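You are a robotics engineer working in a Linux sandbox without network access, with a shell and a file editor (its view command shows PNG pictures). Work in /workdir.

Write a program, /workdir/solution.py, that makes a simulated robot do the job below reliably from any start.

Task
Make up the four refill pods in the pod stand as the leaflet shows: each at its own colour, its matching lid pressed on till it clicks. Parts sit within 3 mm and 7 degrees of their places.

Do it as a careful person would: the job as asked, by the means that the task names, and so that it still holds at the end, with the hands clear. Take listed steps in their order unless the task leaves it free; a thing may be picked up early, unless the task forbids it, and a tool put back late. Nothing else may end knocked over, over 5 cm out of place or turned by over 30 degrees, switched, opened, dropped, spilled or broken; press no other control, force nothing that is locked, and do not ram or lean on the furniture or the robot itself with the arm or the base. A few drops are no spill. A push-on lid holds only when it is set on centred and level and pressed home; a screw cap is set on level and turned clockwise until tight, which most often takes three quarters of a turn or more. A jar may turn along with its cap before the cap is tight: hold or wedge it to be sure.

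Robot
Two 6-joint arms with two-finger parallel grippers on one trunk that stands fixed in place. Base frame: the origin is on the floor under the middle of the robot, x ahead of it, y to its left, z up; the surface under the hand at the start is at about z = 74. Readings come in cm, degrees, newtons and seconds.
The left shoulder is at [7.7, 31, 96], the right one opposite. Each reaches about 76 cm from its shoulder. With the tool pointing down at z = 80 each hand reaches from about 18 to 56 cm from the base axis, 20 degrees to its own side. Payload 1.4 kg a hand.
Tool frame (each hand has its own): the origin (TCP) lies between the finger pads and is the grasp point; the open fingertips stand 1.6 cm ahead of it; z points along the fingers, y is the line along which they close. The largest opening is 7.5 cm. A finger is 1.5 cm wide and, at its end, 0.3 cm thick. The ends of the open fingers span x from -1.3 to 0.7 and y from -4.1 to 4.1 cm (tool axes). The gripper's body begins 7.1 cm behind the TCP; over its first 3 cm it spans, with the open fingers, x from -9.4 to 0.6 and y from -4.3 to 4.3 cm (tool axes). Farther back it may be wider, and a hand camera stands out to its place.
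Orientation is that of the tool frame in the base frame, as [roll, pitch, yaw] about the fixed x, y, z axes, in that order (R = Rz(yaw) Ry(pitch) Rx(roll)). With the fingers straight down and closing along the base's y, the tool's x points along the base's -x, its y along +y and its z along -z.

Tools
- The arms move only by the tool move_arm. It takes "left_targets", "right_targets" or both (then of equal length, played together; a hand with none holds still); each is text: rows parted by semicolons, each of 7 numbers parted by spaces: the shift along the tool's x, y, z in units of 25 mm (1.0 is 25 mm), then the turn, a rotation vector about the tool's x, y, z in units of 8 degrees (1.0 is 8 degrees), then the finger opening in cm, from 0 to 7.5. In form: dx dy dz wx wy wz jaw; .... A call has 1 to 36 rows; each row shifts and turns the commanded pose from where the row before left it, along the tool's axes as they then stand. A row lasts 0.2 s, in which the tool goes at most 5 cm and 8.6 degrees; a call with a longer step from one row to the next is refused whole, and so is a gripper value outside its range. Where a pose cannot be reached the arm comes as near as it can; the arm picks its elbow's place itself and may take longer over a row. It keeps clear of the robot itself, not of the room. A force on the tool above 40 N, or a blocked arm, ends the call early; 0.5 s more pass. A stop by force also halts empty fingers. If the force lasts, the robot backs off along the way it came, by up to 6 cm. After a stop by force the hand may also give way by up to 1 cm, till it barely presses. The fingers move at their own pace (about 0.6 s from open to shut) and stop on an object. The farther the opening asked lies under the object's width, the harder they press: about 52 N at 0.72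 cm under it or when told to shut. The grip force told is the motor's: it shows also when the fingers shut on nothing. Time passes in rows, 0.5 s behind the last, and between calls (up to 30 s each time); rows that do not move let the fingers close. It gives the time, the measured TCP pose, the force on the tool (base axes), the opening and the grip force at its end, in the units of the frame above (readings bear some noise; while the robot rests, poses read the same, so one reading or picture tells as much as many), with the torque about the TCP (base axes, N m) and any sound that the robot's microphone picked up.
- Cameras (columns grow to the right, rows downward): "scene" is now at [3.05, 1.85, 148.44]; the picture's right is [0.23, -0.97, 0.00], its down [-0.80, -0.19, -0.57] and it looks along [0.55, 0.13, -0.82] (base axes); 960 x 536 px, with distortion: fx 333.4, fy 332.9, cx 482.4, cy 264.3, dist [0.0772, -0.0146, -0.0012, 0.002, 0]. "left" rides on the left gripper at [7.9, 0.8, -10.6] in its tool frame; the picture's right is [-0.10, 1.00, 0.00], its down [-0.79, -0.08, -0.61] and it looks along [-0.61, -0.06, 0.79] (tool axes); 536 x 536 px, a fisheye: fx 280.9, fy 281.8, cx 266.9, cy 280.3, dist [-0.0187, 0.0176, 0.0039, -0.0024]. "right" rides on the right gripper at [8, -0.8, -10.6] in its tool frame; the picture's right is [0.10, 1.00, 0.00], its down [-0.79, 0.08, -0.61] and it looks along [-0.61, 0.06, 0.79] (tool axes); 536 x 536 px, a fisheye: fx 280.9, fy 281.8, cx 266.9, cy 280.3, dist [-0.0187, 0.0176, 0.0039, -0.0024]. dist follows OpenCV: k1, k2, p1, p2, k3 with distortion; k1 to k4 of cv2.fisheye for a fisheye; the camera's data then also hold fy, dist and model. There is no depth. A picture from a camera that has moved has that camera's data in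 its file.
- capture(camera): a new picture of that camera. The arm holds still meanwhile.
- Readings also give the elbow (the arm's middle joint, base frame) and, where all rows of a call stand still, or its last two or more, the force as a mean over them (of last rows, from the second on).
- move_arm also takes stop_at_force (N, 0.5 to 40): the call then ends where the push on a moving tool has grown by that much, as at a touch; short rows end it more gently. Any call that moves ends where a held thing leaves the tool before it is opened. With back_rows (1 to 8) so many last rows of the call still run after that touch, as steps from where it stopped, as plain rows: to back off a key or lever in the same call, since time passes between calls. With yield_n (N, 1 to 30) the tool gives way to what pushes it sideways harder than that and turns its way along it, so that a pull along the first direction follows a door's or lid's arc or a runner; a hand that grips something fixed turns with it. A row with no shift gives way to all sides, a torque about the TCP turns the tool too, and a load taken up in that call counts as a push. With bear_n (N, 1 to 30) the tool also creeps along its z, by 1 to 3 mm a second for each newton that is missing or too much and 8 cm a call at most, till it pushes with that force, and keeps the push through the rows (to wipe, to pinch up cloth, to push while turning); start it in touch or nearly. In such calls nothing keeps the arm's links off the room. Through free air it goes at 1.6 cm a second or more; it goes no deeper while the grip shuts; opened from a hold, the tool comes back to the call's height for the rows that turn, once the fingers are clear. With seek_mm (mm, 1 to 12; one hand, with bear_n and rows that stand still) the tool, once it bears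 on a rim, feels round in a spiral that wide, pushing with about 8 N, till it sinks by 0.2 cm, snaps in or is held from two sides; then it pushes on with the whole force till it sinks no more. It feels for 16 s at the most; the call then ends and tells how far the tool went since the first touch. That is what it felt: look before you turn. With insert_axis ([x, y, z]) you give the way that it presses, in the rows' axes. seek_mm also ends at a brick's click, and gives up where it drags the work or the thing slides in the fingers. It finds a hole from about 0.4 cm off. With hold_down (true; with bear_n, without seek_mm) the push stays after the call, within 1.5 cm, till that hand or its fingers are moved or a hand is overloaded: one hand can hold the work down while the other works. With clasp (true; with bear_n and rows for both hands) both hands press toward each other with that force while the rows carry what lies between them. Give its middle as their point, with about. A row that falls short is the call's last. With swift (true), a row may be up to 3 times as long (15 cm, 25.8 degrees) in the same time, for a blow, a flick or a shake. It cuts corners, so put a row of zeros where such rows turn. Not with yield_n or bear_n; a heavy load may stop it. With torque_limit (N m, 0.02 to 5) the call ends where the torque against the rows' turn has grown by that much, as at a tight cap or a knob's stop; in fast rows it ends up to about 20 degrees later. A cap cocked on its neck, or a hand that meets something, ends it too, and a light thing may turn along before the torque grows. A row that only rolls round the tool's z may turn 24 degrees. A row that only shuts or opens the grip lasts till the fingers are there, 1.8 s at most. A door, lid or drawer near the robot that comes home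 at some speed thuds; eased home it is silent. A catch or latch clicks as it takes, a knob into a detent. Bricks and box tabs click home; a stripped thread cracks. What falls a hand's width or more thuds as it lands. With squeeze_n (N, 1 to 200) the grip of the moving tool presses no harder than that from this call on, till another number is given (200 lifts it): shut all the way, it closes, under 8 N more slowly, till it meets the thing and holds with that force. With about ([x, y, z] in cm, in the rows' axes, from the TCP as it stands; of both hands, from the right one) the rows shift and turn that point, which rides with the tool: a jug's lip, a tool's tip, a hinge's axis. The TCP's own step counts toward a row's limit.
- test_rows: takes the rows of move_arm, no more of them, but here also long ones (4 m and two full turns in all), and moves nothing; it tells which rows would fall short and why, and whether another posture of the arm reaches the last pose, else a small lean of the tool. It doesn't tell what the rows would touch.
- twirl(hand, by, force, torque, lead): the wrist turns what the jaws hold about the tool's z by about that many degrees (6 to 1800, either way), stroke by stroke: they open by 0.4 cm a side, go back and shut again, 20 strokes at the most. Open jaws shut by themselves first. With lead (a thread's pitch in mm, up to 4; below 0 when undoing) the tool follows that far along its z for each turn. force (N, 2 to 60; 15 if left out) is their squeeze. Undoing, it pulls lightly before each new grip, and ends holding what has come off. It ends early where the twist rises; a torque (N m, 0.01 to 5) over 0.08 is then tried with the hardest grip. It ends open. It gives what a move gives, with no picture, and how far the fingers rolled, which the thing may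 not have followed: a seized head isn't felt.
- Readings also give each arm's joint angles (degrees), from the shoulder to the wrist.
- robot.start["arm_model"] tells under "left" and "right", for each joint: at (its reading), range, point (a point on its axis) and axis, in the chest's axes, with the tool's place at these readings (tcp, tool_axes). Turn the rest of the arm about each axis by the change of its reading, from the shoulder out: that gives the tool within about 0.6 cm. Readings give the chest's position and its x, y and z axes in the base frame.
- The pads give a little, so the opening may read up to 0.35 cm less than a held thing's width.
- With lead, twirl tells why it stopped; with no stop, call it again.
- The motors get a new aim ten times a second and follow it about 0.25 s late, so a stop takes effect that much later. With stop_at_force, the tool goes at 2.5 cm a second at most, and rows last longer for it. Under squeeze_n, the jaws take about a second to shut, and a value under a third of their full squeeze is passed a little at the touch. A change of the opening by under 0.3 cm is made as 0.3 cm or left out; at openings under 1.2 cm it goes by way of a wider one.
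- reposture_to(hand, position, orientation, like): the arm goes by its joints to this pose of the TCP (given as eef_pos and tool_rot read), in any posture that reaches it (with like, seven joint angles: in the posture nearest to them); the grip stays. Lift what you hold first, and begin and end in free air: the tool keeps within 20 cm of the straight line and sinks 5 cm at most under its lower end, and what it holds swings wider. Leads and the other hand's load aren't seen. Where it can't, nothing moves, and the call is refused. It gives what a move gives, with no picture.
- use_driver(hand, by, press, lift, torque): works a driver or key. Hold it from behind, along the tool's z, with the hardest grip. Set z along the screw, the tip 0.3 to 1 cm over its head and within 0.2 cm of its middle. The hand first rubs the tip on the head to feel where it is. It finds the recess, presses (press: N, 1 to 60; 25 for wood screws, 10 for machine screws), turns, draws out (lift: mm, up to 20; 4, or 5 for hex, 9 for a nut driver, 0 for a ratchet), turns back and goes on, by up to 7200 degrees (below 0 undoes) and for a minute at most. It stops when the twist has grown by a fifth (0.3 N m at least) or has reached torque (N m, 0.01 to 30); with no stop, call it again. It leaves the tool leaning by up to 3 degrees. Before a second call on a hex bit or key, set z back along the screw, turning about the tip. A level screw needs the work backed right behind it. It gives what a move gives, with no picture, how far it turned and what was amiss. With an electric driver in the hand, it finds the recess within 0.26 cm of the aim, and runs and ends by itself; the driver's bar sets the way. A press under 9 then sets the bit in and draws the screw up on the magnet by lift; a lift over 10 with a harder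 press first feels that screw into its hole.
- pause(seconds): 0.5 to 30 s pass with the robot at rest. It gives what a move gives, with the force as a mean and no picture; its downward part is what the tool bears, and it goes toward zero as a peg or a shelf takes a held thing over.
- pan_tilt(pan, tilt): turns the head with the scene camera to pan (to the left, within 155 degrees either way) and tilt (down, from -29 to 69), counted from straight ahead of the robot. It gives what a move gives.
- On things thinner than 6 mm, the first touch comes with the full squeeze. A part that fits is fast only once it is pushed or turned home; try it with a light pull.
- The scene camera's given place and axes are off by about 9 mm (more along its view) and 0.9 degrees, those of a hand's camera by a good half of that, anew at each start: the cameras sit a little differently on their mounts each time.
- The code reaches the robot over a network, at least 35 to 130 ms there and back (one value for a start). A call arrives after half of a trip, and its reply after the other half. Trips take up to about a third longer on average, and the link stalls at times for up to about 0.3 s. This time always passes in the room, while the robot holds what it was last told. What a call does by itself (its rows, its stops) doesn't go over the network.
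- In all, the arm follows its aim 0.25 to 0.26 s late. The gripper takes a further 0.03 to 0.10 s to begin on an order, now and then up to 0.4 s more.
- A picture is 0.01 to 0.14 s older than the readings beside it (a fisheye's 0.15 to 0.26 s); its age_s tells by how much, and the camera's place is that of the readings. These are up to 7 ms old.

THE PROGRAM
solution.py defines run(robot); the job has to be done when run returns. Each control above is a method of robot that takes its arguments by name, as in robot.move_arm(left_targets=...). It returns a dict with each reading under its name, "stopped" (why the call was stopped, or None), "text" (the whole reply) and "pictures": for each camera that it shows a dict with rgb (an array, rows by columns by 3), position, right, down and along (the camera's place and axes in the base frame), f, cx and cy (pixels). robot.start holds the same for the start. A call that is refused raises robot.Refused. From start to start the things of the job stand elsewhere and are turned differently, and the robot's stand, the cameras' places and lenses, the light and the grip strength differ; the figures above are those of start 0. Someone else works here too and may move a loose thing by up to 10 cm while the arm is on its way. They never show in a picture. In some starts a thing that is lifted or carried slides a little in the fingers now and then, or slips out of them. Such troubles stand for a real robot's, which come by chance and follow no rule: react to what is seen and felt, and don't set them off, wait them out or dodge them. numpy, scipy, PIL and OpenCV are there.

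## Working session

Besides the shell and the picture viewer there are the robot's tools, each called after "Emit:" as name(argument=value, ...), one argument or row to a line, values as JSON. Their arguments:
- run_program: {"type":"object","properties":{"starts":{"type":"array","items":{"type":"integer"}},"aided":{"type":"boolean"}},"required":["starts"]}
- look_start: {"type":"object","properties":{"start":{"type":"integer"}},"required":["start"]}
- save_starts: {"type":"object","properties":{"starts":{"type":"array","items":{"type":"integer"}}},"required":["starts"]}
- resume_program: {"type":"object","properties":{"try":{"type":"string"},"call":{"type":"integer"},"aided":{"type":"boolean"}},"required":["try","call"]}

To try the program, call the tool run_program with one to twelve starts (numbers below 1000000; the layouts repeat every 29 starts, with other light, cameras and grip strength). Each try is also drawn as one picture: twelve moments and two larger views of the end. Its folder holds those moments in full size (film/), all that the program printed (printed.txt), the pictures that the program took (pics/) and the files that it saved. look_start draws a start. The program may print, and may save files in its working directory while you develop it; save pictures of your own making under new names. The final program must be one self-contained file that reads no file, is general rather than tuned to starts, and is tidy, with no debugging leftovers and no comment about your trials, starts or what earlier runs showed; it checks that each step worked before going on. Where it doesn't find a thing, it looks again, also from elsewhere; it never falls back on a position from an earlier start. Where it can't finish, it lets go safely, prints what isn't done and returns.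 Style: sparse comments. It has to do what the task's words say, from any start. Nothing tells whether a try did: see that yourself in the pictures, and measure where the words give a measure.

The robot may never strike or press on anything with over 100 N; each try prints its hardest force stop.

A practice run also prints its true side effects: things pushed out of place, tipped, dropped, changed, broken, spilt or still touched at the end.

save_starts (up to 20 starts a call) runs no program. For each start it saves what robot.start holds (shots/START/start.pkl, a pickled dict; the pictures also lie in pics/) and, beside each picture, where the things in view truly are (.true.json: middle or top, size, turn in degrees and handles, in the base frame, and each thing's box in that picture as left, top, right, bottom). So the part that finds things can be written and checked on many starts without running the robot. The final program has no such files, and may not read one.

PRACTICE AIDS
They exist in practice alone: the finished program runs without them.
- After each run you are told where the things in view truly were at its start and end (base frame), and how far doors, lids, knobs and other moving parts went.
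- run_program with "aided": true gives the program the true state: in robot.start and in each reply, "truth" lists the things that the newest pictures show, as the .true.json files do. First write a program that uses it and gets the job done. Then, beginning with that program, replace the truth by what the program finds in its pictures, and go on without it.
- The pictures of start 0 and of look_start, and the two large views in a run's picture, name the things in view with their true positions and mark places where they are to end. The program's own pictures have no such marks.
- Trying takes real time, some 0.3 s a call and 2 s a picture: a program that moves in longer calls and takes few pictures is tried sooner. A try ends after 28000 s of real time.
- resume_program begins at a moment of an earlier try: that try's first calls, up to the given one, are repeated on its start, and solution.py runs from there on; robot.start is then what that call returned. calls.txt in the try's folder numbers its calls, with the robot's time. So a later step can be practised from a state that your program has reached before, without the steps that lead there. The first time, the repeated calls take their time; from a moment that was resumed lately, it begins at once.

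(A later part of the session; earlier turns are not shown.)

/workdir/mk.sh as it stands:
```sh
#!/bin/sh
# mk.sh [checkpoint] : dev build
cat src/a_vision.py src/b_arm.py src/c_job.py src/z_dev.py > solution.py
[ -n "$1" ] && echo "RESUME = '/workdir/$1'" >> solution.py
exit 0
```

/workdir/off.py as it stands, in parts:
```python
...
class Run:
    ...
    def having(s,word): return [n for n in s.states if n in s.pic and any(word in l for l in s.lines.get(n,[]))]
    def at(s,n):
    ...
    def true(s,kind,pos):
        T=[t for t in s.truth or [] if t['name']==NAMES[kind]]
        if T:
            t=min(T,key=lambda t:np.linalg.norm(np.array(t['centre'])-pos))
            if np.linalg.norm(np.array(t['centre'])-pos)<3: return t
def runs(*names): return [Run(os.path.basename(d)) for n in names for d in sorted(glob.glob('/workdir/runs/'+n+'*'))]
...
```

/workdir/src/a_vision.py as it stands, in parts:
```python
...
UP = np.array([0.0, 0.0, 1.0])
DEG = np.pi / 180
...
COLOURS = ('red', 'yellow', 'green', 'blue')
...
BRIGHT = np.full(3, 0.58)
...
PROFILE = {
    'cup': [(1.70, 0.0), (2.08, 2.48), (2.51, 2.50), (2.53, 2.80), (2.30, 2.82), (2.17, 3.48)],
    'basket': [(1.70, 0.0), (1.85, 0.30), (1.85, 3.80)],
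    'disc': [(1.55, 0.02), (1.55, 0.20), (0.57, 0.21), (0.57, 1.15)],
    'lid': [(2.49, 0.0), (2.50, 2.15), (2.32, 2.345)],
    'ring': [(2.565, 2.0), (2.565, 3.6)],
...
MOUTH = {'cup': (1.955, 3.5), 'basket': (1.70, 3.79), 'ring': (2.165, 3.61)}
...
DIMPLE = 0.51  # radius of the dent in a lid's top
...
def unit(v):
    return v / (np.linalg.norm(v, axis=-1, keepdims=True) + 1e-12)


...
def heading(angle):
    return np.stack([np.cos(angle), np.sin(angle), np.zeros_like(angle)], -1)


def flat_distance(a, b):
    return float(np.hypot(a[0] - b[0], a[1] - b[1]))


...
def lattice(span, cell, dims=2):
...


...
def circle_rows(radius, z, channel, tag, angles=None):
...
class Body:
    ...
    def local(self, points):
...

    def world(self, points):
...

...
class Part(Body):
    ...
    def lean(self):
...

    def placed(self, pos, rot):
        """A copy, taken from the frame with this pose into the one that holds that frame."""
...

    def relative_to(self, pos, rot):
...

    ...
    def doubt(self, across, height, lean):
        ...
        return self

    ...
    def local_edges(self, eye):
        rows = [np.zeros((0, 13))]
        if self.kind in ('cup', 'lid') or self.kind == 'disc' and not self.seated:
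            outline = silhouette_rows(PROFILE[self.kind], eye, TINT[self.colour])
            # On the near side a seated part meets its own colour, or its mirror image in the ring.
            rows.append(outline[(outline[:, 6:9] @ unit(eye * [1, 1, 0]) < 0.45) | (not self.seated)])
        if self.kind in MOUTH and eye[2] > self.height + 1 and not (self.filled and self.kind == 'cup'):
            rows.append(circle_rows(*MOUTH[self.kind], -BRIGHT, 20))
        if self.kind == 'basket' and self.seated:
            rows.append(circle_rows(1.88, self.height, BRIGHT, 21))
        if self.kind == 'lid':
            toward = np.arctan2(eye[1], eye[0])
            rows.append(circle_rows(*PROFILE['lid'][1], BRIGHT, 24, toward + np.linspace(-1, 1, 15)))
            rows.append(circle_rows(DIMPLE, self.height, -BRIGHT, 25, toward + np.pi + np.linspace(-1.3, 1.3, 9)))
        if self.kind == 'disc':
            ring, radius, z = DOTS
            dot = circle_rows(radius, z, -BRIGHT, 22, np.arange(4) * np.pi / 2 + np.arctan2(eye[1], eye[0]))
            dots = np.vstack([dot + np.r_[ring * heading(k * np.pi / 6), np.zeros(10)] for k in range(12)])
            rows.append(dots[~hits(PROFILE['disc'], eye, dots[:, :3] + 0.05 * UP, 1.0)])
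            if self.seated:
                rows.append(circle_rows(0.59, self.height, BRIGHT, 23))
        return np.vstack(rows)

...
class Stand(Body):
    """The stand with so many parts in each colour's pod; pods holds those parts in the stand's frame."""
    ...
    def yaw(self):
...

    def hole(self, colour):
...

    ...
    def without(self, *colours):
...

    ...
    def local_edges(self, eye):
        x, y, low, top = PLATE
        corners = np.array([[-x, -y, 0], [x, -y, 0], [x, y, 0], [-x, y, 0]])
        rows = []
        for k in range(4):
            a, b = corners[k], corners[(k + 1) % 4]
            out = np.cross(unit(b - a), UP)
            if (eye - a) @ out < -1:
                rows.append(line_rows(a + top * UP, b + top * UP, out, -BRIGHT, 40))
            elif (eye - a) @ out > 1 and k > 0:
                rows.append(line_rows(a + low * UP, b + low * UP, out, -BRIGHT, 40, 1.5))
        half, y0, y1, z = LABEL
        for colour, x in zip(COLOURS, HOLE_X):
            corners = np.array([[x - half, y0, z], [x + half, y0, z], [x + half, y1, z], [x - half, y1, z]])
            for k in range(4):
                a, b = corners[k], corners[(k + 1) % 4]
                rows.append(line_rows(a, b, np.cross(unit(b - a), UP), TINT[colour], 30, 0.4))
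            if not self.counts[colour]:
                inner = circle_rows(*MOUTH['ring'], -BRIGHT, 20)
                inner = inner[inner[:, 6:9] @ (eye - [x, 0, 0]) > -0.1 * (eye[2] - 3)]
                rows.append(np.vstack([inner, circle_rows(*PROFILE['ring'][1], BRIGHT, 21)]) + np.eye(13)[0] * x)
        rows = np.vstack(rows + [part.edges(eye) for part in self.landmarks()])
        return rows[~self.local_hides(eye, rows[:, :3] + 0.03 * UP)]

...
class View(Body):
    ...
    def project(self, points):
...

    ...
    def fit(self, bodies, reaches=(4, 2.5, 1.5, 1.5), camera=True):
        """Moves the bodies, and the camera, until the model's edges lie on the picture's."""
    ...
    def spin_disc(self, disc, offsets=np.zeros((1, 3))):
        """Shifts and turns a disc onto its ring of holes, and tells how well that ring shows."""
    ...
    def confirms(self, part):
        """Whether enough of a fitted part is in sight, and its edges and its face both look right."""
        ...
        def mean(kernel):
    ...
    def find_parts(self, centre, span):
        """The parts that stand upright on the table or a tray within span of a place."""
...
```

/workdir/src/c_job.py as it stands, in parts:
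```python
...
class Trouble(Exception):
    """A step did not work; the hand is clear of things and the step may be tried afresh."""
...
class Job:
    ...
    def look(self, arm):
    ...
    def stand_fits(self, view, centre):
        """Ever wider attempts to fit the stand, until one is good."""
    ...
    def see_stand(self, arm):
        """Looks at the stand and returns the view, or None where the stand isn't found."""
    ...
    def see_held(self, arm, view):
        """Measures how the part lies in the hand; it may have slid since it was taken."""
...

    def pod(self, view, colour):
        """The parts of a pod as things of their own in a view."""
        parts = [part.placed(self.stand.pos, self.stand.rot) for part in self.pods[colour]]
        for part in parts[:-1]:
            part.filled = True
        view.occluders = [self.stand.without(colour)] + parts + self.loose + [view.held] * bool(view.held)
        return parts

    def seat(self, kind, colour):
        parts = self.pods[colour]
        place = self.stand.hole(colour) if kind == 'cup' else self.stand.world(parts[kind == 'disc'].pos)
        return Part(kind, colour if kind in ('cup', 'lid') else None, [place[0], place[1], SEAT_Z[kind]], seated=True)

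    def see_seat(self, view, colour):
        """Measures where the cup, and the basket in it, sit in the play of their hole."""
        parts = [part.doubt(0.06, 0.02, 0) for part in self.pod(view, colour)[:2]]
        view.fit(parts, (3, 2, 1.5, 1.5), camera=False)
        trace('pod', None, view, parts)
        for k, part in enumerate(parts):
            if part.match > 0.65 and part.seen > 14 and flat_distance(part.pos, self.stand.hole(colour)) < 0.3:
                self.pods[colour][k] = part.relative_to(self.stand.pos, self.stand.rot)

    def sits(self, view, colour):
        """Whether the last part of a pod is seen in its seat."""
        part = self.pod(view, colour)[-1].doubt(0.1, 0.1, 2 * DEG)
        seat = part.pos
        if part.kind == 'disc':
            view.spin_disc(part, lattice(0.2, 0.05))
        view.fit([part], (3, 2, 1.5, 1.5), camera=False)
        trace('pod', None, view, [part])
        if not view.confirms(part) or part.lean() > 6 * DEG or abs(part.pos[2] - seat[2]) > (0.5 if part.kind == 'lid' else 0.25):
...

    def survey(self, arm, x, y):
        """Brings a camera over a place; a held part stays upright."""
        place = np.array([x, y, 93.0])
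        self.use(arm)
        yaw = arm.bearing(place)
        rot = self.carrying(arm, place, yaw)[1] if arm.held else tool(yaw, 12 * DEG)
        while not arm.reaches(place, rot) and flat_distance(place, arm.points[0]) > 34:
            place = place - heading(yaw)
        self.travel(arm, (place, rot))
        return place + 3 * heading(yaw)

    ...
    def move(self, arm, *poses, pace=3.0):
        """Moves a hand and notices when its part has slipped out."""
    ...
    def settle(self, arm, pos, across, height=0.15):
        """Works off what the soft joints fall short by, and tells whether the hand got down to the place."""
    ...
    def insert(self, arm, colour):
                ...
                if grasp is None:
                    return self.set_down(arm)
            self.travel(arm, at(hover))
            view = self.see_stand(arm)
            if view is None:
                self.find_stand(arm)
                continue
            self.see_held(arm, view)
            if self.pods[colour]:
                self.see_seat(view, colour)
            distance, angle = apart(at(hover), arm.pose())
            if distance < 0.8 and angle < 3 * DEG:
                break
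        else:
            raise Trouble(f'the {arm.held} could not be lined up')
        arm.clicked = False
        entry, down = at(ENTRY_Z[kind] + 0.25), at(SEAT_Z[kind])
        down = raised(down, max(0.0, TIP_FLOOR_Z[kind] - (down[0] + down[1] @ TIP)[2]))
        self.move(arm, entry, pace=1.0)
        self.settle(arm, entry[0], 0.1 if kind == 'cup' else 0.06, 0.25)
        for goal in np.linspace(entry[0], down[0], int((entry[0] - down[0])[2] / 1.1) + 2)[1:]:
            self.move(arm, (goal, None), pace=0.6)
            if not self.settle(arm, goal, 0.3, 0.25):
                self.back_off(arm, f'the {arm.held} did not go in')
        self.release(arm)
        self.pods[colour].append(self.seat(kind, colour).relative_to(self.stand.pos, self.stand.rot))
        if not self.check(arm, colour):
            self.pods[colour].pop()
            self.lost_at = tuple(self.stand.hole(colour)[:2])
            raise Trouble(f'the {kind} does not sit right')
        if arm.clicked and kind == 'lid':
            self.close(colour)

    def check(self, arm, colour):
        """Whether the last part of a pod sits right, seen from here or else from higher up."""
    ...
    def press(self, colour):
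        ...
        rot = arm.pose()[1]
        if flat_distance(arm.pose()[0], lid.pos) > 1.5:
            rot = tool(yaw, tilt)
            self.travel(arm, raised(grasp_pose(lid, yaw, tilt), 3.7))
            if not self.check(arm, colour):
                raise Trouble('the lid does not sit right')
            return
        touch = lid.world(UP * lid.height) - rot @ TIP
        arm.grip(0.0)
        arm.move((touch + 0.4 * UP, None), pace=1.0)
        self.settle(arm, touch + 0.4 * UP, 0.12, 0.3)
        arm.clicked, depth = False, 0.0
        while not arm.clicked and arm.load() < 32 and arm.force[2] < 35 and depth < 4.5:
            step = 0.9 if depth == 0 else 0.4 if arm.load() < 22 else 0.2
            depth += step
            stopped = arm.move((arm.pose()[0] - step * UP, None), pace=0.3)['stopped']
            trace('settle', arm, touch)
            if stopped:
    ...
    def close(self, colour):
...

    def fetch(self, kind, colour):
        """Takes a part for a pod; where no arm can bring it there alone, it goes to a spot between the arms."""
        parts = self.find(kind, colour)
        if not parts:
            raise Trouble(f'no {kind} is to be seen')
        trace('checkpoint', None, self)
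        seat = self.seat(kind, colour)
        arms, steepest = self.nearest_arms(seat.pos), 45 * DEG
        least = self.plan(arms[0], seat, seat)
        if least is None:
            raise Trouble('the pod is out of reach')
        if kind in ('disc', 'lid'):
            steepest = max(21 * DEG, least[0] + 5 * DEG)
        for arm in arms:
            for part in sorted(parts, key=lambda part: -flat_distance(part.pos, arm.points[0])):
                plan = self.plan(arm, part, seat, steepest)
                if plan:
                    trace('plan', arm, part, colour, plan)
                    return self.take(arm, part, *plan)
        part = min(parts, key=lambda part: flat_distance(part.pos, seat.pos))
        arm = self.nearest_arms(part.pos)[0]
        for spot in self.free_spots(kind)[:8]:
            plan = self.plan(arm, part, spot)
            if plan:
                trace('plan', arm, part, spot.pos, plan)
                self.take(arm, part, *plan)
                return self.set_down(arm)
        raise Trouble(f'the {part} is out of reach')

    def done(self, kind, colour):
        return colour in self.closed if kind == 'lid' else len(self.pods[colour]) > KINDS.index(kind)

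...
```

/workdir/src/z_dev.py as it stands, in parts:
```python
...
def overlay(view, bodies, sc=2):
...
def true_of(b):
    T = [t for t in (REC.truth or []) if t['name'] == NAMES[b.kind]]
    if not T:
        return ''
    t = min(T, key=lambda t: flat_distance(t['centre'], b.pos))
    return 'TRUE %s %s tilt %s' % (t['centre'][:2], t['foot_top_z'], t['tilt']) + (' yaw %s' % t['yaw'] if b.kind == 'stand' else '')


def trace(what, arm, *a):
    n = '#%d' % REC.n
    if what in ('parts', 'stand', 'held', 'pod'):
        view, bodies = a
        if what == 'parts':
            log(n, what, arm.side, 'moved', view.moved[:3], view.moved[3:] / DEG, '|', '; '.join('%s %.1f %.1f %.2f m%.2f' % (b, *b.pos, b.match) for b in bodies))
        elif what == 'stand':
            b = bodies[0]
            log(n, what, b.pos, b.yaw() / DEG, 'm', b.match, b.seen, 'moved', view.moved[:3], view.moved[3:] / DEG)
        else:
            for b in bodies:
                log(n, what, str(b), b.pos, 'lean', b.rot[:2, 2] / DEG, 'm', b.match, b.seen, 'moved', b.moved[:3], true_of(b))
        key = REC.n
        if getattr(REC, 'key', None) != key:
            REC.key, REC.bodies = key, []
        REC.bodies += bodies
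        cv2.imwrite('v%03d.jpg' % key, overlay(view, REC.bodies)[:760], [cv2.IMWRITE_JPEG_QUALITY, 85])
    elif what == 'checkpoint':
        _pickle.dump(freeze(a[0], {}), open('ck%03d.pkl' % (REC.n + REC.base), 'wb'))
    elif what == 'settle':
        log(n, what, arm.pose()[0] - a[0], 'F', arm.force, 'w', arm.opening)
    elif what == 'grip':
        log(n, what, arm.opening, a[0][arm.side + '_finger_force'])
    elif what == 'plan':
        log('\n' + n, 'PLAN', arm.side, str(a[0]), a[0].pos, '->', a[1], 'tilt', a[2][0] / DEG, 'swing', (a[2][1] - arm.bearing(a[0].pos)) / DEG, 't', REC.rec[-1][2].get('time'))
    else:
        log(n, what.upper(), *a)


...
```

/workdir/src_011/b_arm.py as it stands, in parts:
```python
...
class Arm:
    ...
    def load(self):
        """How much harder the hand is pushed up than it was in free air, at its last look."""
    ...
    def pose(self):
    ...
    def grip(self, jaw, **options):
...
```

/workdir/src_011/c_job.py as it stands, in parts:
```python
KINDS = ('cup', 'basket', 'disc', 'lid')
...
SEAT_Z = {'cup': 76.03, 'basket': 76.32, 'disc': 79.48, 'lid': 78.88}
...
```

```bash
cd /workdir && python3 - <<'EOF'
p='src/a_vision.py'; s=open(p).read()
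s=s.replace('''            rows.append(circle_rows(*MOUTH[self.kind], -BRIGHT, 20))
''','''            mouth = circle_rows(*MOUTH[self.kind], -BRIGHT, 20)
            rows.append(mouth[(mouth[:, 6:9] @ toward < 0.45) | (not self.filled)])
''')
s=s.replace('''        rows = [np.zeros((0, 13))]
''','''        rows, toward = [np.zeros((0, 13))], unit(eye * [1, 1, 0])
''')
s=s.replace("outline[:, 6:9] @ unit(eye * [1, 1, 0]) < 0.45","outline[:, 6:9] @ toward < 0.45")
s=s.replace('''            toward = np.arctan2(eye[1], eye[0])
            rows.append(circle_rows(*PROFILE['lid'][1], BRIGHT, 24, toward + np.linspace(-1, 1, 15)))
            rows.append(circle_rows(DIMPLE, self.height, -BRIGHT, 25, toward + np.pi + np.linspace(-1.3, 1.3, 9)))
''','''            rows.append(circle_rows(*PROFILE['lid'][1], BRIGHT, 24, near + np.linspace(-1, 1, 15)))
            rows.append(circle_rows(DIMPLE, self.height, -BRIGHT, 25, near + np.pi + np.linspace(-1.3, 1.3, 9)))
''')
s=s.replace("rows, toward = [np.zeros((0, 13))], unit(eye * [1, 1, 0])","rows, near = [np.zeros((0, 13))], np.arctan2(eye[1], eye[0])")
s=s.replace("@ toward < 0.45","@ heading(near) < 0.45").replace("np.arange(4) * np.pi / 2 + np.arctan2(eye[1], eye[0]))","near + np.arange(4) * np.pi / 2)")
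open(p,'w').write(s)
EOF
./mk.sh; cat > tmp/t5.py <<'EOF'
import sys; sys.path.insert(0,'/workdir')
from off import *
for r in runs(*sys.argv[1:]):
    out=[]; glob_=[]
    for n in r.having('stand'):
        job,arm=r.at(n); v0=job.look(arm)
        F=job.stand_fits(v0,arm.pose()[0])
        bs,bv=max(F,key=lambda f:f[0].match)
        c=min(COLOURS,key=lambda c:flat_distance(bs.hole(c),arm.pose()[0]))
        if n%6==0:
            job.stand=None; G=job.stand_fits(v0,arm.pose()[0]); F+=G; glob_.append(max(s.match for s,v in G)>.55)
        d=[np.linalg.norm(v.local(s.hole(c)+4*UP)-bv.local(bs.hole(c)+4*UP)) for s,v in F]
        if bs.match<.72 or any(s.match>.6 and e>.12 for (s,v),e in zip(F,d)):
            print(r.name,n,list(job.counts.values()),' '.join('%.2f(%.2f)'%(s.match,e) for (s,v),e in zip(F,d) if s.match>.3),flush=True)
        out.append(bs.match)
    print(r.name,len(out),np.percentile(out,[0,10,50]),'global',sum(glob_),len(glob_),flush=True)
EOF
export OMP_NUM_THREADS=1 OPENBLAS_NUM_THREADS=1; (python3 tmp/t5.py 011_start6 011_start12 > tmp/o1.txt &  python3 tmp/t5.py 011_start11 011_start14 011_start9 > tmp/o2.txt; wait); cat tmp/o1.txt tmp/o2.txt
```

```text
011_start6 359 [3, 4, 4, 4] 0.67(0.00) 0.67(0.00) 0.67(0.00)
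011_start6 437 [3, 3, 4, 4] 0.65(0.00) 0.65(0.00) 0.64(0.00)
011_start6 439 [3, 3, 4, 4] 0.70(0.01) 0.70(0.00) 0.70(0.00)
011_start6 443 [3, 3, 4, 4] 0.67(0.00) 0.67(0.00) 0.67(0.00)
011_start6 447 [3, 3, 4, 4] 0.52(0.06) 0.48(0.50) 0.54(0.00)
011_start6 449 [3, 3, 4, 4] 0.66(0.00) 0.66(0.00) 0.66(0.00)
011_start6 451 [3, 3, 4, 4] 0.71(0.00) 0.70(0.01) 0.70(0.00)
011_start6 453 [3, 3, 4, 4] 0.40(0.52) 0.65(0.00) 0.64(0.00)
011_start6 455 [3, 3, 4, 4] 0.69(0.00) 0.69(0.00) 0.69(0.00)
011_start6 457 [3, 3, 4, 4] 0.72(0.00) 0.69(0.01) 0.72(0.00)
011_start6 459 [3, 3, 4, 4] 0.32(0.60) 0.32(0.60) 0.69(0.00)
011_start6 461 [3, 3, 4, 4] 0.67(0.00) 0.67(0.00) 0.67(0.00)
011_start6 465 [3, 3, 4, 4] 0.52(0.00) 0.51(0.00) 0.50(0.55)
011_start6 467 [3, 3, 4, 4] 0.68(0.00) 0.69(0.00) 0.68(0.00)
011_start6 469 [3, 3, 4, 4] 0.68(0.00) 0.70(0.00) 0.71(0.00)
011_start6 471 [3, 3, 4, 4] 0.61(0.00) 0.61(0.00) 0.61(0.00)
011_start6 473 [3, 3, 4, 4] 0.70(0.00) 0.70(0.00) 0.70(0.00)
011_start6 477 [3, 3, 4, 4] 0.70(0.00) 0.68(0.02) 0.68(0.02)
011_start6 479 [3, 3, 4, 4] 0.54(0.01) 0.55(0.01) 0.56(0.01) 0.57(0.00)
011_start6 486 [4, 3, 4, 4] 0.56(0.08) 0.56(0.08) 0.58(0.04) 0.63(0.00) 0.63(0.00)
011_start6 68 [0.52 0.66 0.86] global 8 9
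011_start12 33 [0.92 0.94 0.97] global 8 8
011_start11 50 [0.85 0.9  0.94] global 8 8
011_start14 216 [2, 3, 3, 3] 0.70(0.00) 0.69(0.01) 0.82(0.01) 0.85(0.00)
011_start14 35 [0.7  0.87 0.95] global 7 7
011_start9 34 [0.84 0.85 0.9 ] global 2 5
```

```bash
cd /workdir && sed -n 296,319p runs/011_start14/debug.txt | cut -c1-200; cat tmp/t6.py; grep -h -B1 -A1 "snap" runs/011_*/debug.txt | grep settle | awk '{print $0}' | cut -c1-90 | head -70
```

```text
#338 settle [-0.03 -0.04 -0.13] F [ 2.2  2.6 -0.6] w 5.02
#339 settle [-0.05 -0.03  0.16] F [ 0.6  0.3 -0.5] w 5.02
#340 settle [-0.03  0.07  0.23] F [ 0.1 -0.1  0.6] w 5.02
#343 stand [48.59 19.26 74.  ] 61.25 m 0.88 243 moved [-0.04 -0.08 -0.05] [-0.09 -0.5   0.1 ]
#343 pod red lid [42.76  8.75 79.22] lean [-0.35 -0.5 ] m 0.89 83 moved [-0.2  -0.33  0.34] TRUE [42.9, 9.0] [78.9, 81.3] tilt 0
   #349 ['heard: snap']
#349 settle [0.06 0.07 0.2 ] F [-0.3 -1.4 -1.3] w 0.0
#350 settle [-0.02 -0.04  0.05] F [-2.4 -2.6  1.6] w 0.0
#351 settle [-0.08 -0.14 -0.07] F [0. 1. 9.] w 0.0
#352 settle [-0.01 -0.22 -0.15] F [-3.1 -2.  12.2] w 0.0
#353 settle [-0.05 -0.18 -0.26] F [-0.2 -0.5 17.6] w 0.0
#354 settle [-0.06 -0.19 -0.31] F [-1.6 -0.2 19.5] w 0.0
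#355 settle [-0.07 -0.16 -0.41] F [-2.6 -2.6 23.6] w 0.0
#356 settle [-0.09 -0.16 -0.46] F [-3.6 -3.4 24.7] w 0.0
#357 settle [-0.09 -0.26 -0.58] F [-3.3 -2.5 26.9] w 0.0
#358 settle [-0.19 -0.26 -0.68] F [-3.6 -2.  28.1] w 0.0
#359 settle [-0.23 -0.26 -0.8 ] F [-4.5 -4.2 29.3] w 0.0
#360 settle [-0.24 -0.3  -0.96] F [-4.3 -3.  29.6] w 0.0
#361 settle [-0.28 -0.37 -1.22] F [-4.7 -5.4 28.2] w 0.0
#362 settle [-0.32 -0.35 -1.28] F [-3.4 -4.5 31.4] w 0.0
#363 settle [-0.34 -0.35 -1.31] F [-3.1 -3.7 34.3] w 0.0
   #364 ["right hand out of reach, approached as far as the arm can: row 5 (row 5: the arm can't take that pose from this posture; short by 0.7 cm and 0.0 degrees)"]
#364 TROUBLE the lid did not click
#367 settle [0.09 0.07 0.1 ] F [-1.5 -2.   0.3] w 0.0
import sys; sys.path.insert(0,'/workdir')
from off import *
r=Run(sys.argv[1]); a,b=int(sys.argv[2]),int(sys.argv[3])
prev=None
for n in range(a,b+1):
    name,k,s=r.rec[n-1]
    if name!='move_arm':
        print(n,name,[(t['name'][-6:],t['centre'],t['tilt']) for t in s.get('truth',[]) if prev is not None and flat_distance(t['centre'],prev)<4]); continue
    side='left' if 'left_targets' in k else 'right'
    rows=np.array([[float(x) for x in row.split()] for row in k[side+'_targets'].split(';')])
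    R=Rotation.from_euler('xyz',s[side+'_tool_rot'],degrees=True).as_matrix()
    p=np.array(s[side+'_eef_pos'])
    print(n,len(rows),'cmd',R@rows[:,:3].sum(0)*2.5,'got',p-prev if prev is not None else '', 'pos',p,'F',s[side+'_wrist_force'],'w',s[side+'_grip_width'],s['stopped'] or '')
    prev=p
#260 settle [ 0.03  0.03 -0.33] F [-0.1  1.5 17.5] w 0.0
#261 settle [-0.04  0.   -0.51] F [-3.   0.8 19.2] w 0.0
#308 settle [ 0.12 -0.02 -0.18] F [-7.   0.9 17.8] w 0.0
#309 settle [ 0.05 -0.02 -0.31] F [-10.5   2.5  24.9] w 0.0
#348 settle [ 0.13 -0.06 -0.12] F [ 1.3 -0.3 10.4] w 0.0
#349 settle [ 0.12 -0.02 -0.29] F [ 0.5 -0.5 16.1] w 0.0
#382 settle [-0.03 -0.   -0.12] F [-1.  -0.5 10.3] w 0.0
#383 settle [-0.08  0.02 -0.27] F [ 0.5 -0.8 18.1] w 0.0
#283 settle [-0.03  0.1  -0.26] F [-0.4  0.4 13.9] w 0.0
#284 settle [-0.07  0.1  -0.5 ] F [-5.3  3.1 17.3] w 0.0
#319 settle [-0.01  0.   -0.37] F [ 1.4 -1.2 18.7] w 0.0
#320 settle [-0.03  0.03 -0.58] F [-2.   0.7 20.6] w 0.0
#354 settle [-0.01 -0.06 -0.21] F [-0.1  1.  13.6] w 0.0
#355 settle [-0.05 -0.04 -0.37] F [ 0.3  0.1 14.9] w 0.0
#388 settle [-0.03 -0.06 -0.17] F [ 0.1 -0.5 13.3] w 0.0
#389 settle [-0.03 -0.02 -0.32] F [ 0.7  0.1 16.2] w 0.0
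#266 settle [ 0.07  0.03 -0.2 ] F [ 0.7  0.4 15.2] w 0.0
#267 settle [ 0.04 -0.07 -0.41] F [ 0.5  0.6 17.9] w 0.0
#289 settle [ 0.14  0.03 -0.23] F [-2.3  0.  12.9] w 0.0
#290 settle [ 0.06 -0.01 -0.42] F [-4.8  0.9 18.4] w 0.0
#326 settle [ 0.16  0.04 -0.26] F [ 1.   0.2 16.4] w 0.0
#327 settle [ 0.17  0.04 -0.43] F [-0.6 -0.4 18.3] w 0.0
#349 settle [0.06 0.07 0.2 ] F [-0.3 -1.4 -1.3] w 0.0
#277 settle [ 0.07 -0.05 -0.39] F [-2.6  0.7 14. ] w 0.0
#278 settle [ 0.01 -0.04 -0.56] F [-2.   0.3 17.9] w 0.0
#300 settle [ 0.03 -0.01 -0.23] F [-2.2  0.7 15.4] w 0.0
#301 settle [ 0.04  0.08 -0.38] F [-4.5  2.1 20.8] w 0.0
#328 settle [ 0.   -0.01 -0.08] F [-0.5 -0.2 12.8] w 0.0
#329 settle [-0.05 -0.05 -0.26] F [-1.9  0.6 17.7] w 0.0
#363 settle [ 0.06 -0.03 -0.23] F [-0.9 -0.3 18.2] w 0.0
#364 settle [ 0.06  0.02 -0.38] F [-0.3  0.5 23.1] w 0.0
#274 settle [ 0.17 -0.13 -0.3 ] F [-1.5  1.  16.2] w 0.0
#275 settle [ 0.12  0.   -0.47] F [-2.5  1.1 20. ] w 0.0
#310 settle [ 0.02 -0.04 -0.2 ] F [ 2.6 -0.4 17.5] w 0.0
#311 settle [-0.02 -0.02 -0.36] F [-0.2 -0.6 22.3] w 0.0
#348 settle [-0.09 -0.06 -0.15] F [ 1.1 -0.1 14.2] w 0.0
#349 settle [-0.09 -0.07 -0.32] F [ 0.6  0.3 20.7] w 0.0
#383 settle [-0.15 -0.05 -0.18] F [ 0.7  1.1 18. ] w 0.0
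#384 settle [-0.12 -0.04 -0.33] F [ 0.1 -0.1 22.8] w 0.0
#265 settle [ 0.07 -0.05 -0.19] F [ 1.3 -0.3 15.4] w 0.0
#266 settle [ 0.08  0.01 -0.36] F [ 0.8  0.1 18.5] w 0.0
#302 settle [-0.03  0.02 -0.3 ] F [ 0.2  0.8 17.9] w 0.0
#303 settle [-0.05  0.03 -0.48] F [ 1.3 -0.8 22.7] w 0.0
#334 settle [ 0.03  0.08 -0.28] F [ 1.8 -0.6 16.9] w 0.0
#335 settle [ 0.05  0.04 -0.42] F [ 0.5 -0.2 18. ] w 0.0
#366 settle [-0.04  0.07 -0.17] F [-1.3  0.4  9.7] w 0.0
#367 settle [-0.06  0.1  -0.38] F [-0.2  0.  19.1] w 0.0
#274 settle [ 0.15 -0.07 -0.26] F [-1.4  0.5 17. ] w 0.0
#275 settle [ 0.05 -0.05 -0.4 ] F [-2.7  0.1 22.4] w 0.0
#310 settle [ 0.07  0.02 -0.18] F [ 2.4 -0.6 17.1] w 0.0
#311 settle [ 0.06  0.03 -0.32] F [ 0.3 -0.4 19.4] w 0.0
#344 settle [ 0.01  0.03 -0.15] F [ 1.   0.2 16.4] w 0.0
#345 settle [-0.02 -0.04 -0.31] F [-0.1  0.4 22.1] w 0.0
#379 settle [ 0.03  0.   -0.08] F [-0.1 -0.2 13.3] w 0.0
#380 settle [ 0.04 -0.02 -0.24] F [ 0.3  0.3 22. ] w 0.0
#250 settle [ 0.15 -0.06 -0.39] F [-0.2  0.7 16.5] w 0.0
#251 settle [ 0.14 -0.12 -0.57] F [-0.1  0.8 19.7] w 0.0
#277 settle [-0.15 -0.2  -0.18] F [-2.9 -3.3 14.5] w 0.0
#278 settle [-0.2  -0.22 -0.35] F [-1.9 -1.8 18.5] w 0.0
#311 settle [-0.04  0.01 -0.18] F [ 1.1 -0.9 15.8] w 0.0
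#312 settle [-0.06  0.05 -0.36] F [ 0.4 -0.3 21.1] w 0.0
#260 settle [-0.    0.06 -0.29] F [-0.1 -0.6 16.7] w 0.0
#261 settle [-0.05  0.1  -0.44] F [-1.6 -0.2 18.5] w 0.0
#302 settle [-0.09 -0.07 -0.19] F [ 0.5 -0.9 17. ] w 0.0
#303 settle [-0.13 -0.06 -0.36] F [ 0.5  0.5 21.2] w 0.0
#336 settle [-0.13 -0.03 -0.21] F [ 0.4  0.5 17. ] w 0.0
#337 settle [-0.13 -0.01 -0.36] F [ 1.3 -0.4 21.2] w 0.0
#371 settle [ 0.08 -0.05 -0.09] F [ 2.2  0.2 13.8] w 0.0
#372 settle [ 0.04 -0.05 -0.26] F [-1.9  0.2 19. ] w 0.0
#287 settle [-0.05 -0.06 -0.27] F [ 0.2  0.  15.2] w 0.0
```

```bash
cd /workdir && python3 tmp/t6.py 011_start14 336 353 | cut -c1-220; python3 tmp/t19.py 011_start14 343
```

```text
336 capture []
337 3 cmd [ 0.73 -0.15 -1.3 ] got  pos [42.33  8.57 83.45] F [-3.0, -2.6, 1.0] w 5.02 
338 2 cmd [-0.15 -0.01  0.13] got [-0.22 -0.1  -0.1 ] pos [42.11  8.47 83.35] F [2.2, 2.6, -0.6] w 5.02 
339 3 cmd [ 0.03  0.04 -0.61] got [-0.02  0.01 -0.45] pos [42.09  8.48 82.9 ] F [0.6, 0.3, -0.5] w 5.02 
340 3 cmd [ 0.05  0.04 -0.89] got [ 0.03  0.11 -0.66] pos [42.12  8.59 82.24] F [0.1, -0.1, 0.6] w 5.02 
341 2 cmd [0. 0. 0.] got [-0.1  -0.08 -0.25] pos [42.02  8.51 81.99] F [1.0, 1.0, -0.8] w 6.23 
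342 4 cmd [-0.01 -0.01  3.7 ] got [ 0.07 -0.04  3.35] pos [42.09  8.47 85.34] F [-0.7, -0.7, -0.3] w 6.23 
343 capture [('od cup', [42.9, 9.0, 77.7], 0), ('basket', [42.9, 9.0, 78.2], 0), ('r disc', [42.8, 8.9, 80.1], 0), ('od lid', [42.9, 9.0, 80.1], 0)]
344 2 cmd [0. 0. 0.] got [-0.23 -0.08  0.04] pos [41.86  8.39 85.38] F [1.0, -0.3, -1.3] w 0.0 
345 4 cmd [ 1.11  1.1  -1.69] got [ 1.32  1.47 -1.37] pos [43.18  9.86 84.01] F [-1.2, -1.9, 0.5] w 0.0 
346 2 cmd [-0.14 -0.27 -0.1 ] got [-0.29 -0.52 -0.45] pos [42.89  9.34 83.56] F [1.3, 2.2, -0.2] w 0.0 
347 2 cmd [0.04 0.12 0.05] got [0.16 0.32 0.35] pos [43.05  9.66 83.91] F [-1.5, -1.8, -0.2] w 0.0 
348 2 cmd [-0.04 -0.11 -0.09] got [-0.13 -0.26 -0.41] pos [42.92  9.4  83.5 ] F [2.5, 2.7, 0.2] w 0.0 
349 2 cmd [0.03 0.08 0.15] got [0.11 0.18 0.43] pos [43.03  9.58 83.93] F [-0.3, -1.4, -1.3] w 0.0 
350 5 cmd [-0.   -0.01 -0.9 ] got [-0.07 -0.1  -0.56] pos [42.96  9.48 83.37] F [-2.4, -2.6, 1.6] w 0.0 
351 3 cmd [-0.  -0.  -0.4] got [-0.05 -0.1  -0.12] pos [42.91  9.38 83.25] F [0.0, 1.0, 9.0] w 0.0 
352 3 cmd [ 0.   0.  -0.4] got [ 0.07 -0.08 -0.08] pos [42.98  9.3  83.17] F [-3.1, -2.0, 12.2] w 0.0 
353 3 cmd [ 0.   0.  -0.4] got [-0.04  0.04 -0.11] pos [42.94  9.34 83.06] F [-0.2, -0.5, 17.6] w 0.0 
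343 [np.float64(0.87)] [48.59 19.56 73.98] [ 0.17  0.26 -0.28] [ 0.14 -0.07 -0.04]
   stand [ 0.22  0.57 -0.02] {30: (30, 1.0), 40: (52, 0.85)}
   lid [0.08 0.12 0.05] {0: (6, 0.83), 1: (22, 0.95), 2: (15, 0.93), 10: (16, 0.94), 24: (15, 0.73), 25: (9, 1.0)}
   lid [-0.05 -0.09  0.01] {0: (7, 0.71), 1: (14, 1.0), 2: (20, 1.0), 10: (16, 1.0), 24: (15, 1.0), 25: (9, 0.78)}
   lid [-0.09 -0.08 -0.02] {0: (8, 1.0), 1: (12, 1.0), 2: (23, 1.0), 10: (16, 1.0), 24: (15, 0.93), 25: (9, 0.89)}
   lid [ 0.03  0.   -0.  ] {0: (6, 1.0), 1: (6, 1.0), 10: (16, 1.0), 24: (15, 0.67)}
```

```bash
cd /workdir && python3 - <<'EOF'
p='src/c_job.py'; s=open(p).read()
old=s[s.index("    def pod(self, view, colour):"):s.index("    def survey(")]
new='''    def seat(self, kind, colour):
        """A stand-in for a part in its seat, centred on what takes it."""
        pod = self.stand.pods[colour]
        place = self.stand.hole(colour) if kind == 'cup' else self.stand.world(pod[kind == 'disc'].pos)
        return Part(kind, colour, [place[0], place[1], SEAT_Z[kind]], seated=True)

    def count(self, colour, change):
        self.counts[colour] += change
        self.stand = Stand(self.stand.pos, self.stand.yaw(), self.counts)

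    def sits(self, view, colour):
        """Whether the last part of a pod is seen in its seat."""
        parts = [part.placed(self.stand.pos, self.stand.rot) for part in self.stand.pods[colour]]
        view.occluders = [self.stand.without(colour)] + parts + self.loose
        part = parts[-1].doubt(0.1, 0.1, 2 * DEG)
        if part.kind == 'disc':
            view.spin_disc(part, lattice(0.2, 0.05))
        view.fit([part], (3, 2, 1.5, 1.5), camera=False)
        trace('pod', None, view, [part])
        return view.confirms(part) and part.lean() < 6 * DEG and abs(part.pos[2] - SEAT_Z[part.kind]) < 0.3

'''
s=s.replace(old,new)
s=s.replace('''            if self.pods[colour]:
                self.see_seat(view, colour)
''','')
s=s.replace('''        self.pods[colour].append(self.seat(kind, colour).relative_to(self.stand.pos, self.stand.rot))
        if not self.check(arm, colour):
            self.pods[colour].pop()
''','''        self.count(colour, 1)
        if not self.check(arm, colour):
            self.count(colour, -1)
''')
s=s.replace('''        if arm.clicked and kind == 'lid':
            self.close(colour)
''','''        if arm.clicked and kind == 'lid':
            self.closed.add(colour)
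''')
old=s[s.index("        arm.grip(0.0)\n        arm.move((touch"):s.index("    def fetch(")]
new='''        arm.clicked = False
        arm.grip(0.0)
        arm.move((touch + 0.7 * UP, None), pace=1.0)
        self.settle(arm, touch + 0.7 * UP, 0.25, 0.5)
        step, depth = arm.pose()[0][2] - touch[2] + 0.5, 0.0
        while not arm.clicked and max(arm.load(), arm.force[2] - 3) < 30 and depth < 4.5:
            stopped = arm.move((arm.pose()[0] - step * UP, None), pace=0.3)['stopped']
            step, depth = 0.4 if arm.load() < 22 else 0.2, depth + step
            trace('settle', arm, touch)
            if stopped:
                break
        arm.move((arm.pose()[0] + (depth + 2.0) * UP, None), pace=1.5)
        if not arm.clicked:
            raise Trouble('the lid did not click')
        self.closed.add(colour)

'''
s=s.replace(old,new)
s=s.replace("len(self.pods[colour])","self.counts[colour]")
assert 'self.pods' not in s
open(p,'w').write(s)
p='src/z_dev.py'; s=open(p).read()
s=s.replace("""        REC.bodies += bodies
""","""        REC.bodies += view.bodies if what == 'stand' else bodies
""")
open(p,'w').write(s)
EOF
./mk.sh; cat > tmp/t21.py <<'EOF'
# relative error held part vs its target, at the last look before each insertion
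import sys; sys.path.insert(0,'/workdir')
from off import *
import collections
S=collections.defaultdict(list)
for r in runs(*sys.argv[1:]):
    for n in r.having('held'):
        if not any('stand' in l for l in r.lines[n]): continue
        job,arm=r.at(n)
        if not job.stand: continue
        v=job.see_stand(arm)
        if v is None: print(r.name,n,'no stand'); continue
        job.see_held(arm,v); h=arm.held.placed(*arm.pose()); k=h.kind
        c=min(COLOURS,key=lambda c:flat_distance(job.stand.hole(c),h.pos))
        if k=='cup' or job.counts[c]!=KINDS.index(k): continue
        seat=job.seat(k,c); tk='basket' if k=='disc' else 'cup'
        th=r.true(k,h.world(UP*h.height/2)); tt=r.true(tk,seat.pos*[1,1,0]+UP*78)
        if not th or not tt: continue
        e=(h.world(UP*h.height/2)-th['centre'])-(seat.pos-tt['centre']); e[2]=h.world(UP*h.height/2)[2]-np.mean(th['foot_top_z'])
        out=unit((h.pos-v.pos)*[1,1,0]); e=np.array([e@out,e@np.cross(UP,out),e[2]])
        S[k].append(e)
        if np.hypot(*e[:2])>.17 or abs(e[2])>.25: print(r.name,n,k,e,'m %.2f %.2f'%(job.stand.match,v.held.match),'lean',round(h.lean()/DEG,1),th['tilt'],flush=True)
for k in S: a=np.array(S[k]); print(k,len(a),'mean',a.mean(0).round(3).tolist(),'sd',a.std(0).round(3).tolist())
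EOF
export OMP_NUM_THREADS=1 OPENBLAS_NUM_THREADS=1; (python3 tmp/t21.py 011_start1 > tmp/o1.txt &  python3 tmp/t21.py 011_start2 011_start5 011_start6 011_start8 011_start9 010_start0 010_start4 010_start21 > tmp/o2.txt; wait); cat tmp/o1.txt tmp/o2.txt
```

```text
011_start11 67 basket [-0.15 -0.09  0.02] m 0.98 0.00 lean 0.3 0
011_start11 99 basket [-0.19 -0.    0.16] m 0.85 0.00 lean 0.5 0
011_start11 289 lid [-0.3  -0.05  0.11] m 0.94 0.00 lean 1.0 2
011_start11 296 lid [-0.24  0.    0.1 ] m 0.97 0.00 lean 9.2 10
011_start12 67 basket [-0.24 -0.05  0.14] m 0.97 0.00 lean 0.2 1
011_start12 89 basket [-0.4  -0.04  0.39] m 0.96 0.00 lean 0.9 1
011_start12 109 basket [-0.18 -0.04  0.2 ] m 0.95 0.00 lean 0.7 1
011_start12 126 basket [-0.25 -0.03  0.2 ] m 0.95 0.00 lean 0.6 1
011_start12 376 lid [ 0.15 -0.09 -0.05] m 0.92 0.00 lean 2.2 1
011_start14 109 basket [-0.36 -0.04  0.35] m 0.96 0.00 lean 1.1 1
011_start14 126 basket [-0.38 -0.03  0.34] m 0.98 0.00 lean 1.3 1
011_start14 216 disc [-0.03 -0.2   0.02] m 0.70 0.00 lean 0.4 1
011_start14 336 lid [ 0.33 -0.01  0.09] m 0.74 0.00 lean 0.6 1
011_start15 108 basket [-0.43 -0.11  0.52] m 0.92 0.00 lean 1.1 0
011_start15 125 basket [-0.33 -0.01  0.32] m 1.00 0.00 lean 0.8 0
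011_start17 107 basket [-0.39 -0.04  0.31] m 0.84 0.00 lean 1.3 1
011_start17 126 basket [-0.28 -0.06  0.24] m 0.90 0.00 lean 0.9 0
011_start18 104 basket [-0.2  -0.05  0.2 ] m 0.83 0.00 lean 0.6 0
011_start18 119 basket [-0.21 -0.01  0.2 ] m 0.93 0.00 lean 0.9 0
011_start18 250 lid [-0.2  -0.01  0.13] m 0.85 0.00 lean 1.0 0
011_start18 252 lid [-0.24 -0.07  0.16] m 0.82 0.00 lean 0.0 1
011_start19 83 basket [-0.19  0.02  0.19] m 0.86 0.00 lean 0.6 0
011_start19 114 basket [-0.38 -0.03  0.28] m 0.93 0.00 lean 0.9 0
011_start19 257 lid [ 0.49 -0.11  0.29] m 0.86 0.00 lean 1.5 1
011_start19 298 lid [-0.18  0.11  0.14] m 0.93 0.00 lean 0.7 0
basket 29 mean [-0.205, -0.017, 0.182] sd [0.118, 0.041, 0.126]
disc 30 mean [0.063, -0.004, -0.061] sd [0.054, 0.061, 0.048]
lid 27 mean [-0.02, -0.005, 0.067] sd [0.164, 0.058, 0.075]
011_start2 67 basket [-0.18  0.01  0.1 ] m 0.90 0.00 lean 1.0 1
011_start2 108 basket [-0.26  0.    0.26] m 0.93 0.00 lean 0.9 1
011_start2 235 lid [-0.17 -0.06  0.05] m 0.86 0.00 lean 0.5 1
011_start2 259 lid [ 0.22 -0.07  0.31] m 0.92 0.00 lean 0.6 1
011_start5 82 basket [-0.18 -0.04  0.19] m 0.84 0.00 lean 0.4 0
011_start5 98 basket [-0.44 -0.04  0.35] m 0.87 0.00 lean 1.0 0
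011_start5 114 basket [-0.23  0.04  0.19] m 0.90 0.00 lean 0.6 0
011_start5 285 lid [-0.19  0.01  0.09] m 0.90 0.00 lean 1.5 0
011_start6 80 basket [-0.23 -0.01  0.26] m 0.89 0.00 lean 0.8 0
011_start6 97 basket [-0.25  0.    0.3 ] m 0.84 0.00 lean 0.8 0
011_start6 112 basket [-0.38  0.07  0.42] m 0.86 0.00 lean 1.5 0
011_start6 270 lid [-0.18  0.03  0.02] m 0.89 0.00 lean 1.2 1
011_start6 311 lid [-0.16 -0.08  0.07] m 0.89 0.00 lean 1.0 0
011_start6 477 lid [-0.21  0.01  0.27] m 0.70 0.00 lean 0.3 1
011_start6 479 lid [-0.47  0.03  0.33] m 0.57 0.00 lean 0.4 1
011_start8 75 basket [-0.19  0.06  0.11] m 0.94 0.00 lean 0.3 1
011_start8 90 basket [-0.22  0.1   0.23] m 0.96 0.00 lean 1.4 1
011_start8 107 basket [-0.27  0.    0.28] m 0.97 0.00 lean 1.3 1
011_start8 124 basket [-0.31 -0.03  0.35] m 0.96 0.00 lean 0.8 1
011_start8 166 disc [0.3  0.04 0.11] m 0.95 0.00 lean 0.3 0
011_start9 87 basket [-0.2  -0.01  0.14] m 0.85 0.00 lean 1.0 1
011_start9 123 basket [-0.35  0.05  0.26] m 0.84 0.00 lean 1.7 1
011_start9 148 disc [-0.17  0.08 -0.21] m 0.91 0.00 lean 0.4 0
011_start9 222 disc [ 0.15 -0.16  0.24] m 0.86 0.00 lean 0.2 1
011_start9 336 lid [-0.2  -0.04  0.02] m 0.92 0.00 lean 1.4 1
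010_start0 114 basket [-0.39 -0.06  0.31] m 0.91 0.00 lean 1.3 1
010_start0 129 basket [-0.17 -0.    0.14] m 0.98 0.00 lean 0.2 0
010_start4 88 basket [-0.25  0.01  0.18] m 0.96 0.00 lean 0.8 1
010_start4 112 basket [-0.28 -0.04  0.27] m 0.93 0.00 lean 0.5 0
010_start4 131 basket [-0.21  0.07  0.24] m 0.96 0.00 lean 0.3 0
010_start21 99 basket [-0.19 -0.    0.13] m 0.90 0.00 lean 0.1 0
010_start21 347 lid [-0.3   0.05  0.16] m 0.61 0.00 lean 1.1 0
basket 31 mean [-0.189, 0.002, 0.179] sd [0.12, 0.04, 0.112]
disc 32 mean [0.041, 0.013, 0.021] sd [0.086, 0.059, 0.089]
lid 28 mean [-0.081, -0.012, 0.064] sd [0.131, 0.056, 0.102]
```

```bash
cd /workdir && for s in 12 14 15; do grep -A9 "PLAN.*basket" runs/011_start$s/debug.txt | grep -E "PLAN|held|parts|grip" | cut -c1-210; done
```

```text
#60 PLAN left basket [50.3  59.4  74.37] -> blue tilt 20.0 swing 0.0 t None
#62 parts left moved [ 0.01 -0.   -0.04] [-0.01 -0.05  0.01] | basket 43.4 51.3 74.47 m1.00; basket 50.2 59.4 74.46 m1.00
#65 grip 3.65 16.7
#67 held basket [55.11  3.95 80.78] lean [-0.43 -0.24] m 0.9 41 moved [ 0.02  0.   -0.02] TRUE [55.0, 4.1] [80.6, 84.5] tilt 1
#80 PLAN left basket [51.68 44.09 74.51] -> green tilt 8.0 swing 0.0 t None
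#82 parts left moved [-0.01  0.04 -0.1 ] [-0.18 -0.   -0.03] | basket 44.7 36.3 74.40 m1.00; basket 43.4 51.1 74.54 m1.00; basket 51.3 44.3 74.59 m0.80
#87 grip 3.61 14.9
#89 held basket [50.51 10.31 80.76] lean [ 0.33 -0.8 ] m 0.88 41 moved [ 0.13 -0.04  0.02] TRUE [50.5, 10.4] [80.3, 84.2] tilt 1
#102 PLAN left basket [43.43 51.08 74.54] -> yellow tilt 8.0 swing 0.0 t None
#104 parts left moved [-0.    0.01 -0.05] [-0.04  0.05 -0.  ] | basket 43.2 51.3 74.57 m0.76
#107 grip 3.69 17.6
#109 held basket [46.08 16.6  80.95] lean [-0.82 -0.48] m 0.88 41 moved [ 0.16 -0.04  0.12] TRUE [45.8, 16.8] [80.7, 84.6] tilt 1
#119 PLAN left basket [44.66 36.27 74.4 ] -> red tilt 8.0 swing 0.0 t None
#121 parts left moved [ 0.    0.   -0.04] [-0.03  0.06 -0.  ] | basket 44.8 36.0 74.54 m0.85
#124 grip 3.65 17.0
#126 held basket [41.81 23.5  80.47] lean [-0.17 -0.68] m 0.85 41 moved [-0.05  0.02 -0.07] TRUE [41.6, 23.6] [80.3, 84.1] tilt 1
#64 PLAN left basket [51.21 65.54 74.42] -> blue tilt 24.0 swing 0.0 t None
#66 parts left moved [ 0.02 -0.03 -0.07] [-0.05  0.01  0.01] | basket 43.7 58.7 74.48 m1.00; basket 51.7 65.7 74.44 m1.00
#73 grip 3.67 14.1
#75 held basket [52.91 29.24 80.61] lean [ 0.07 -0.65] m 0.9 41 moved [0.02 0.01 0.01] TRUE [53.9, 29.3] [80.4, 84.3] tilt 1
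#86 PLAN left basket [51.06 50.76 74.47] -> green tilt 8.0 swing 0.0 t None
#88 parts left moved [-0.02  0.02 -0.07] [-0.27 -0.02 -0.04] | basket 42.1 43.6 74.36 m1.00; basket 43.2 58.4 74.59 m1.00; basket 51.2 51.0 74.43 m0.85
#91 grip 3.67 15.2
#93 held basket [49.97 22.41 80.79] lean [-0.43  0.03] m 0.8 41 moved [-0.01  0.   -0.02] TRUE [50.9, 22.6] [80.6, 84.4] tilt 1
#102 PLAN left basket [43.16 58.38 74.59] -> yellow tilt 8.0 swing 0.0 t None
#104 parts left moved [-0.01  0.03 -0.11] [-0.06  0.08 -0.  ] | basket 42.8 58.7 74.78 m0.85
#107 grip 3.65 14.1
#109 held basket [46.14 15.66 80.71] lean [ 0.2  -0.66] m 0.88 41 moved [-0.01  0.01 -0.1 ] TRUE [47.3, 15.8] [80.3, 84.2] tilt 1
#119 PLAN left basket [42.11 43.58 74.36] -> red tilt 8.0 swing 0.0 t None
#121 parts left moved [ 0.02  0.02 -0.1 ] [ 0.   0.1 -0. ] | basket 41.3 43.6 74.72 m0.88
#124 grip 3.65 14.6
#126 held basket [42.06  8.75 80.28] lean [ 0.52 -1.09] m 0.85 41 moved [ 0.02  0.02 -0.12] TRUE [43.3, 8.9] [79.9, 83.8] tilt 1
#68 PLAN left basket [55.3  63.23 74.41] -> blue tilt 28.0 swing 0.0 t None
#70 parts left moved [ 0.07 -0.05 -0.09] [-0.18 -0.06  0.06] | basket 47.8 56.1 74.50 m1.00; basket 55.2 63.6 74.51 m1.00
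#73 grip 3.64 11.1
#75 held basket [54.89  8.81 80.67] lean [-1.   -0.38] m 0.95 41 moved [-0.01  0.02 -0.03] TRUE [54.2, 10.5] [80.6, 84.4] tilt 1
#77 held basket [55.67  9.81 80.57] lean [ 0.01 -0.44] m 0.93 41 moved [ 0. -0. -0.] TRUE [54.9, 11.5] [80.4, 84.3] tilt 1
#85 PLAN left basket [56.32 47.99 74.5 ] -> green tilt 16.0 swing 0.0 t None
#87 parts left moved [-0.    0.01 -0.08] [-0.18 -0.04 -0.01] | basket 48.6 40.8 74.45 m1.00; basket 56.0 48.2 74.44 m1.00; basket 48.5 55.6 74.60 m0.93
#90 grip 3.69 16.0
#92 held basket [50.   14.98 80.59] lean [-0.23 -0.9 ] m 0.93 41 moved [ 0.03  0.01 -0.02] TRUE [49.2, 16.4] [80.4, 84.2] tilt 1
#101 PLAN left basket [48.46 55.59 74.6 ] -> yellow tilt 8.0 swing 0.0 t None
#103 parts left moved [-0.01  0.05 -0.14] [-0.07  0.12 -0.01] | basket 47.7 55.6 74.85 m0.83
#106 grip 3.61 12.8
#108 held basket [44.48 20.49 80.86] lean [ 0.38 -0.8 ] m 0.83 41 moved [ 0.09 -0.02  0.03] TRUE [43.8, 21.7] [80.3, 84.2] tilt 0
#118 PLAN left basket [48.57 40.76 74.45] -> red tilt 8.0 swing 0.0 t None
#120 parts left moved [-0.    0.02 -0.07] [-0.    0.15 -0.  ] | basket 48.8 40.3 74.66 m0.98
#123 grip 3.64 12.7
#125 held basket [38.51 25.82 80.5 ] lean [ 0.43 -0.32] m 0.95 41 moved [ 0.05  0.01 -0.04] TRUE [37.4, 26.7] [80.2, 84.0] tilt 0
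```

```bash
cd /workdir && cat > tmp/t22.py <<'EOF'
import sys; sys.path.insert(0,'/workdir')
from off import *
ims=[]
for name,n in (('011_start15',103),('011_start15',108),('011_start14',104),('011_start14',109)):
    r=Run(name); job,arm=r.at(n)
    if arm.held:
        v=job.see_stand(arm); job.see_held(arm,v); b=v.held
    else:
        v=job.look(arm); F=v.find_parts(arm.pose()[0],10); b=min(F,key=lambda p:flat_distance(p.pos,arm.pose()[0]))
    c=v.project(b.world(UP*3.3)); im=overlay(v,[b],6); x,y=(c*6).astype(int); ims.append(im[y-330:y+330,x-400:x+400]); print(b.pos)
cv2.imwrite('/workdir/tmp/a.png',np.vstack([np.hstack(ims[:2]),np.hstack(ims[2:])]))
EOF
python3 tmp/t22.py
```

```text
[47.61 55.5  75.21]
[44.43 20.48 80.87]
[42.71 58.67 75.  ]
[46.19 15.68 80.7 ]
```

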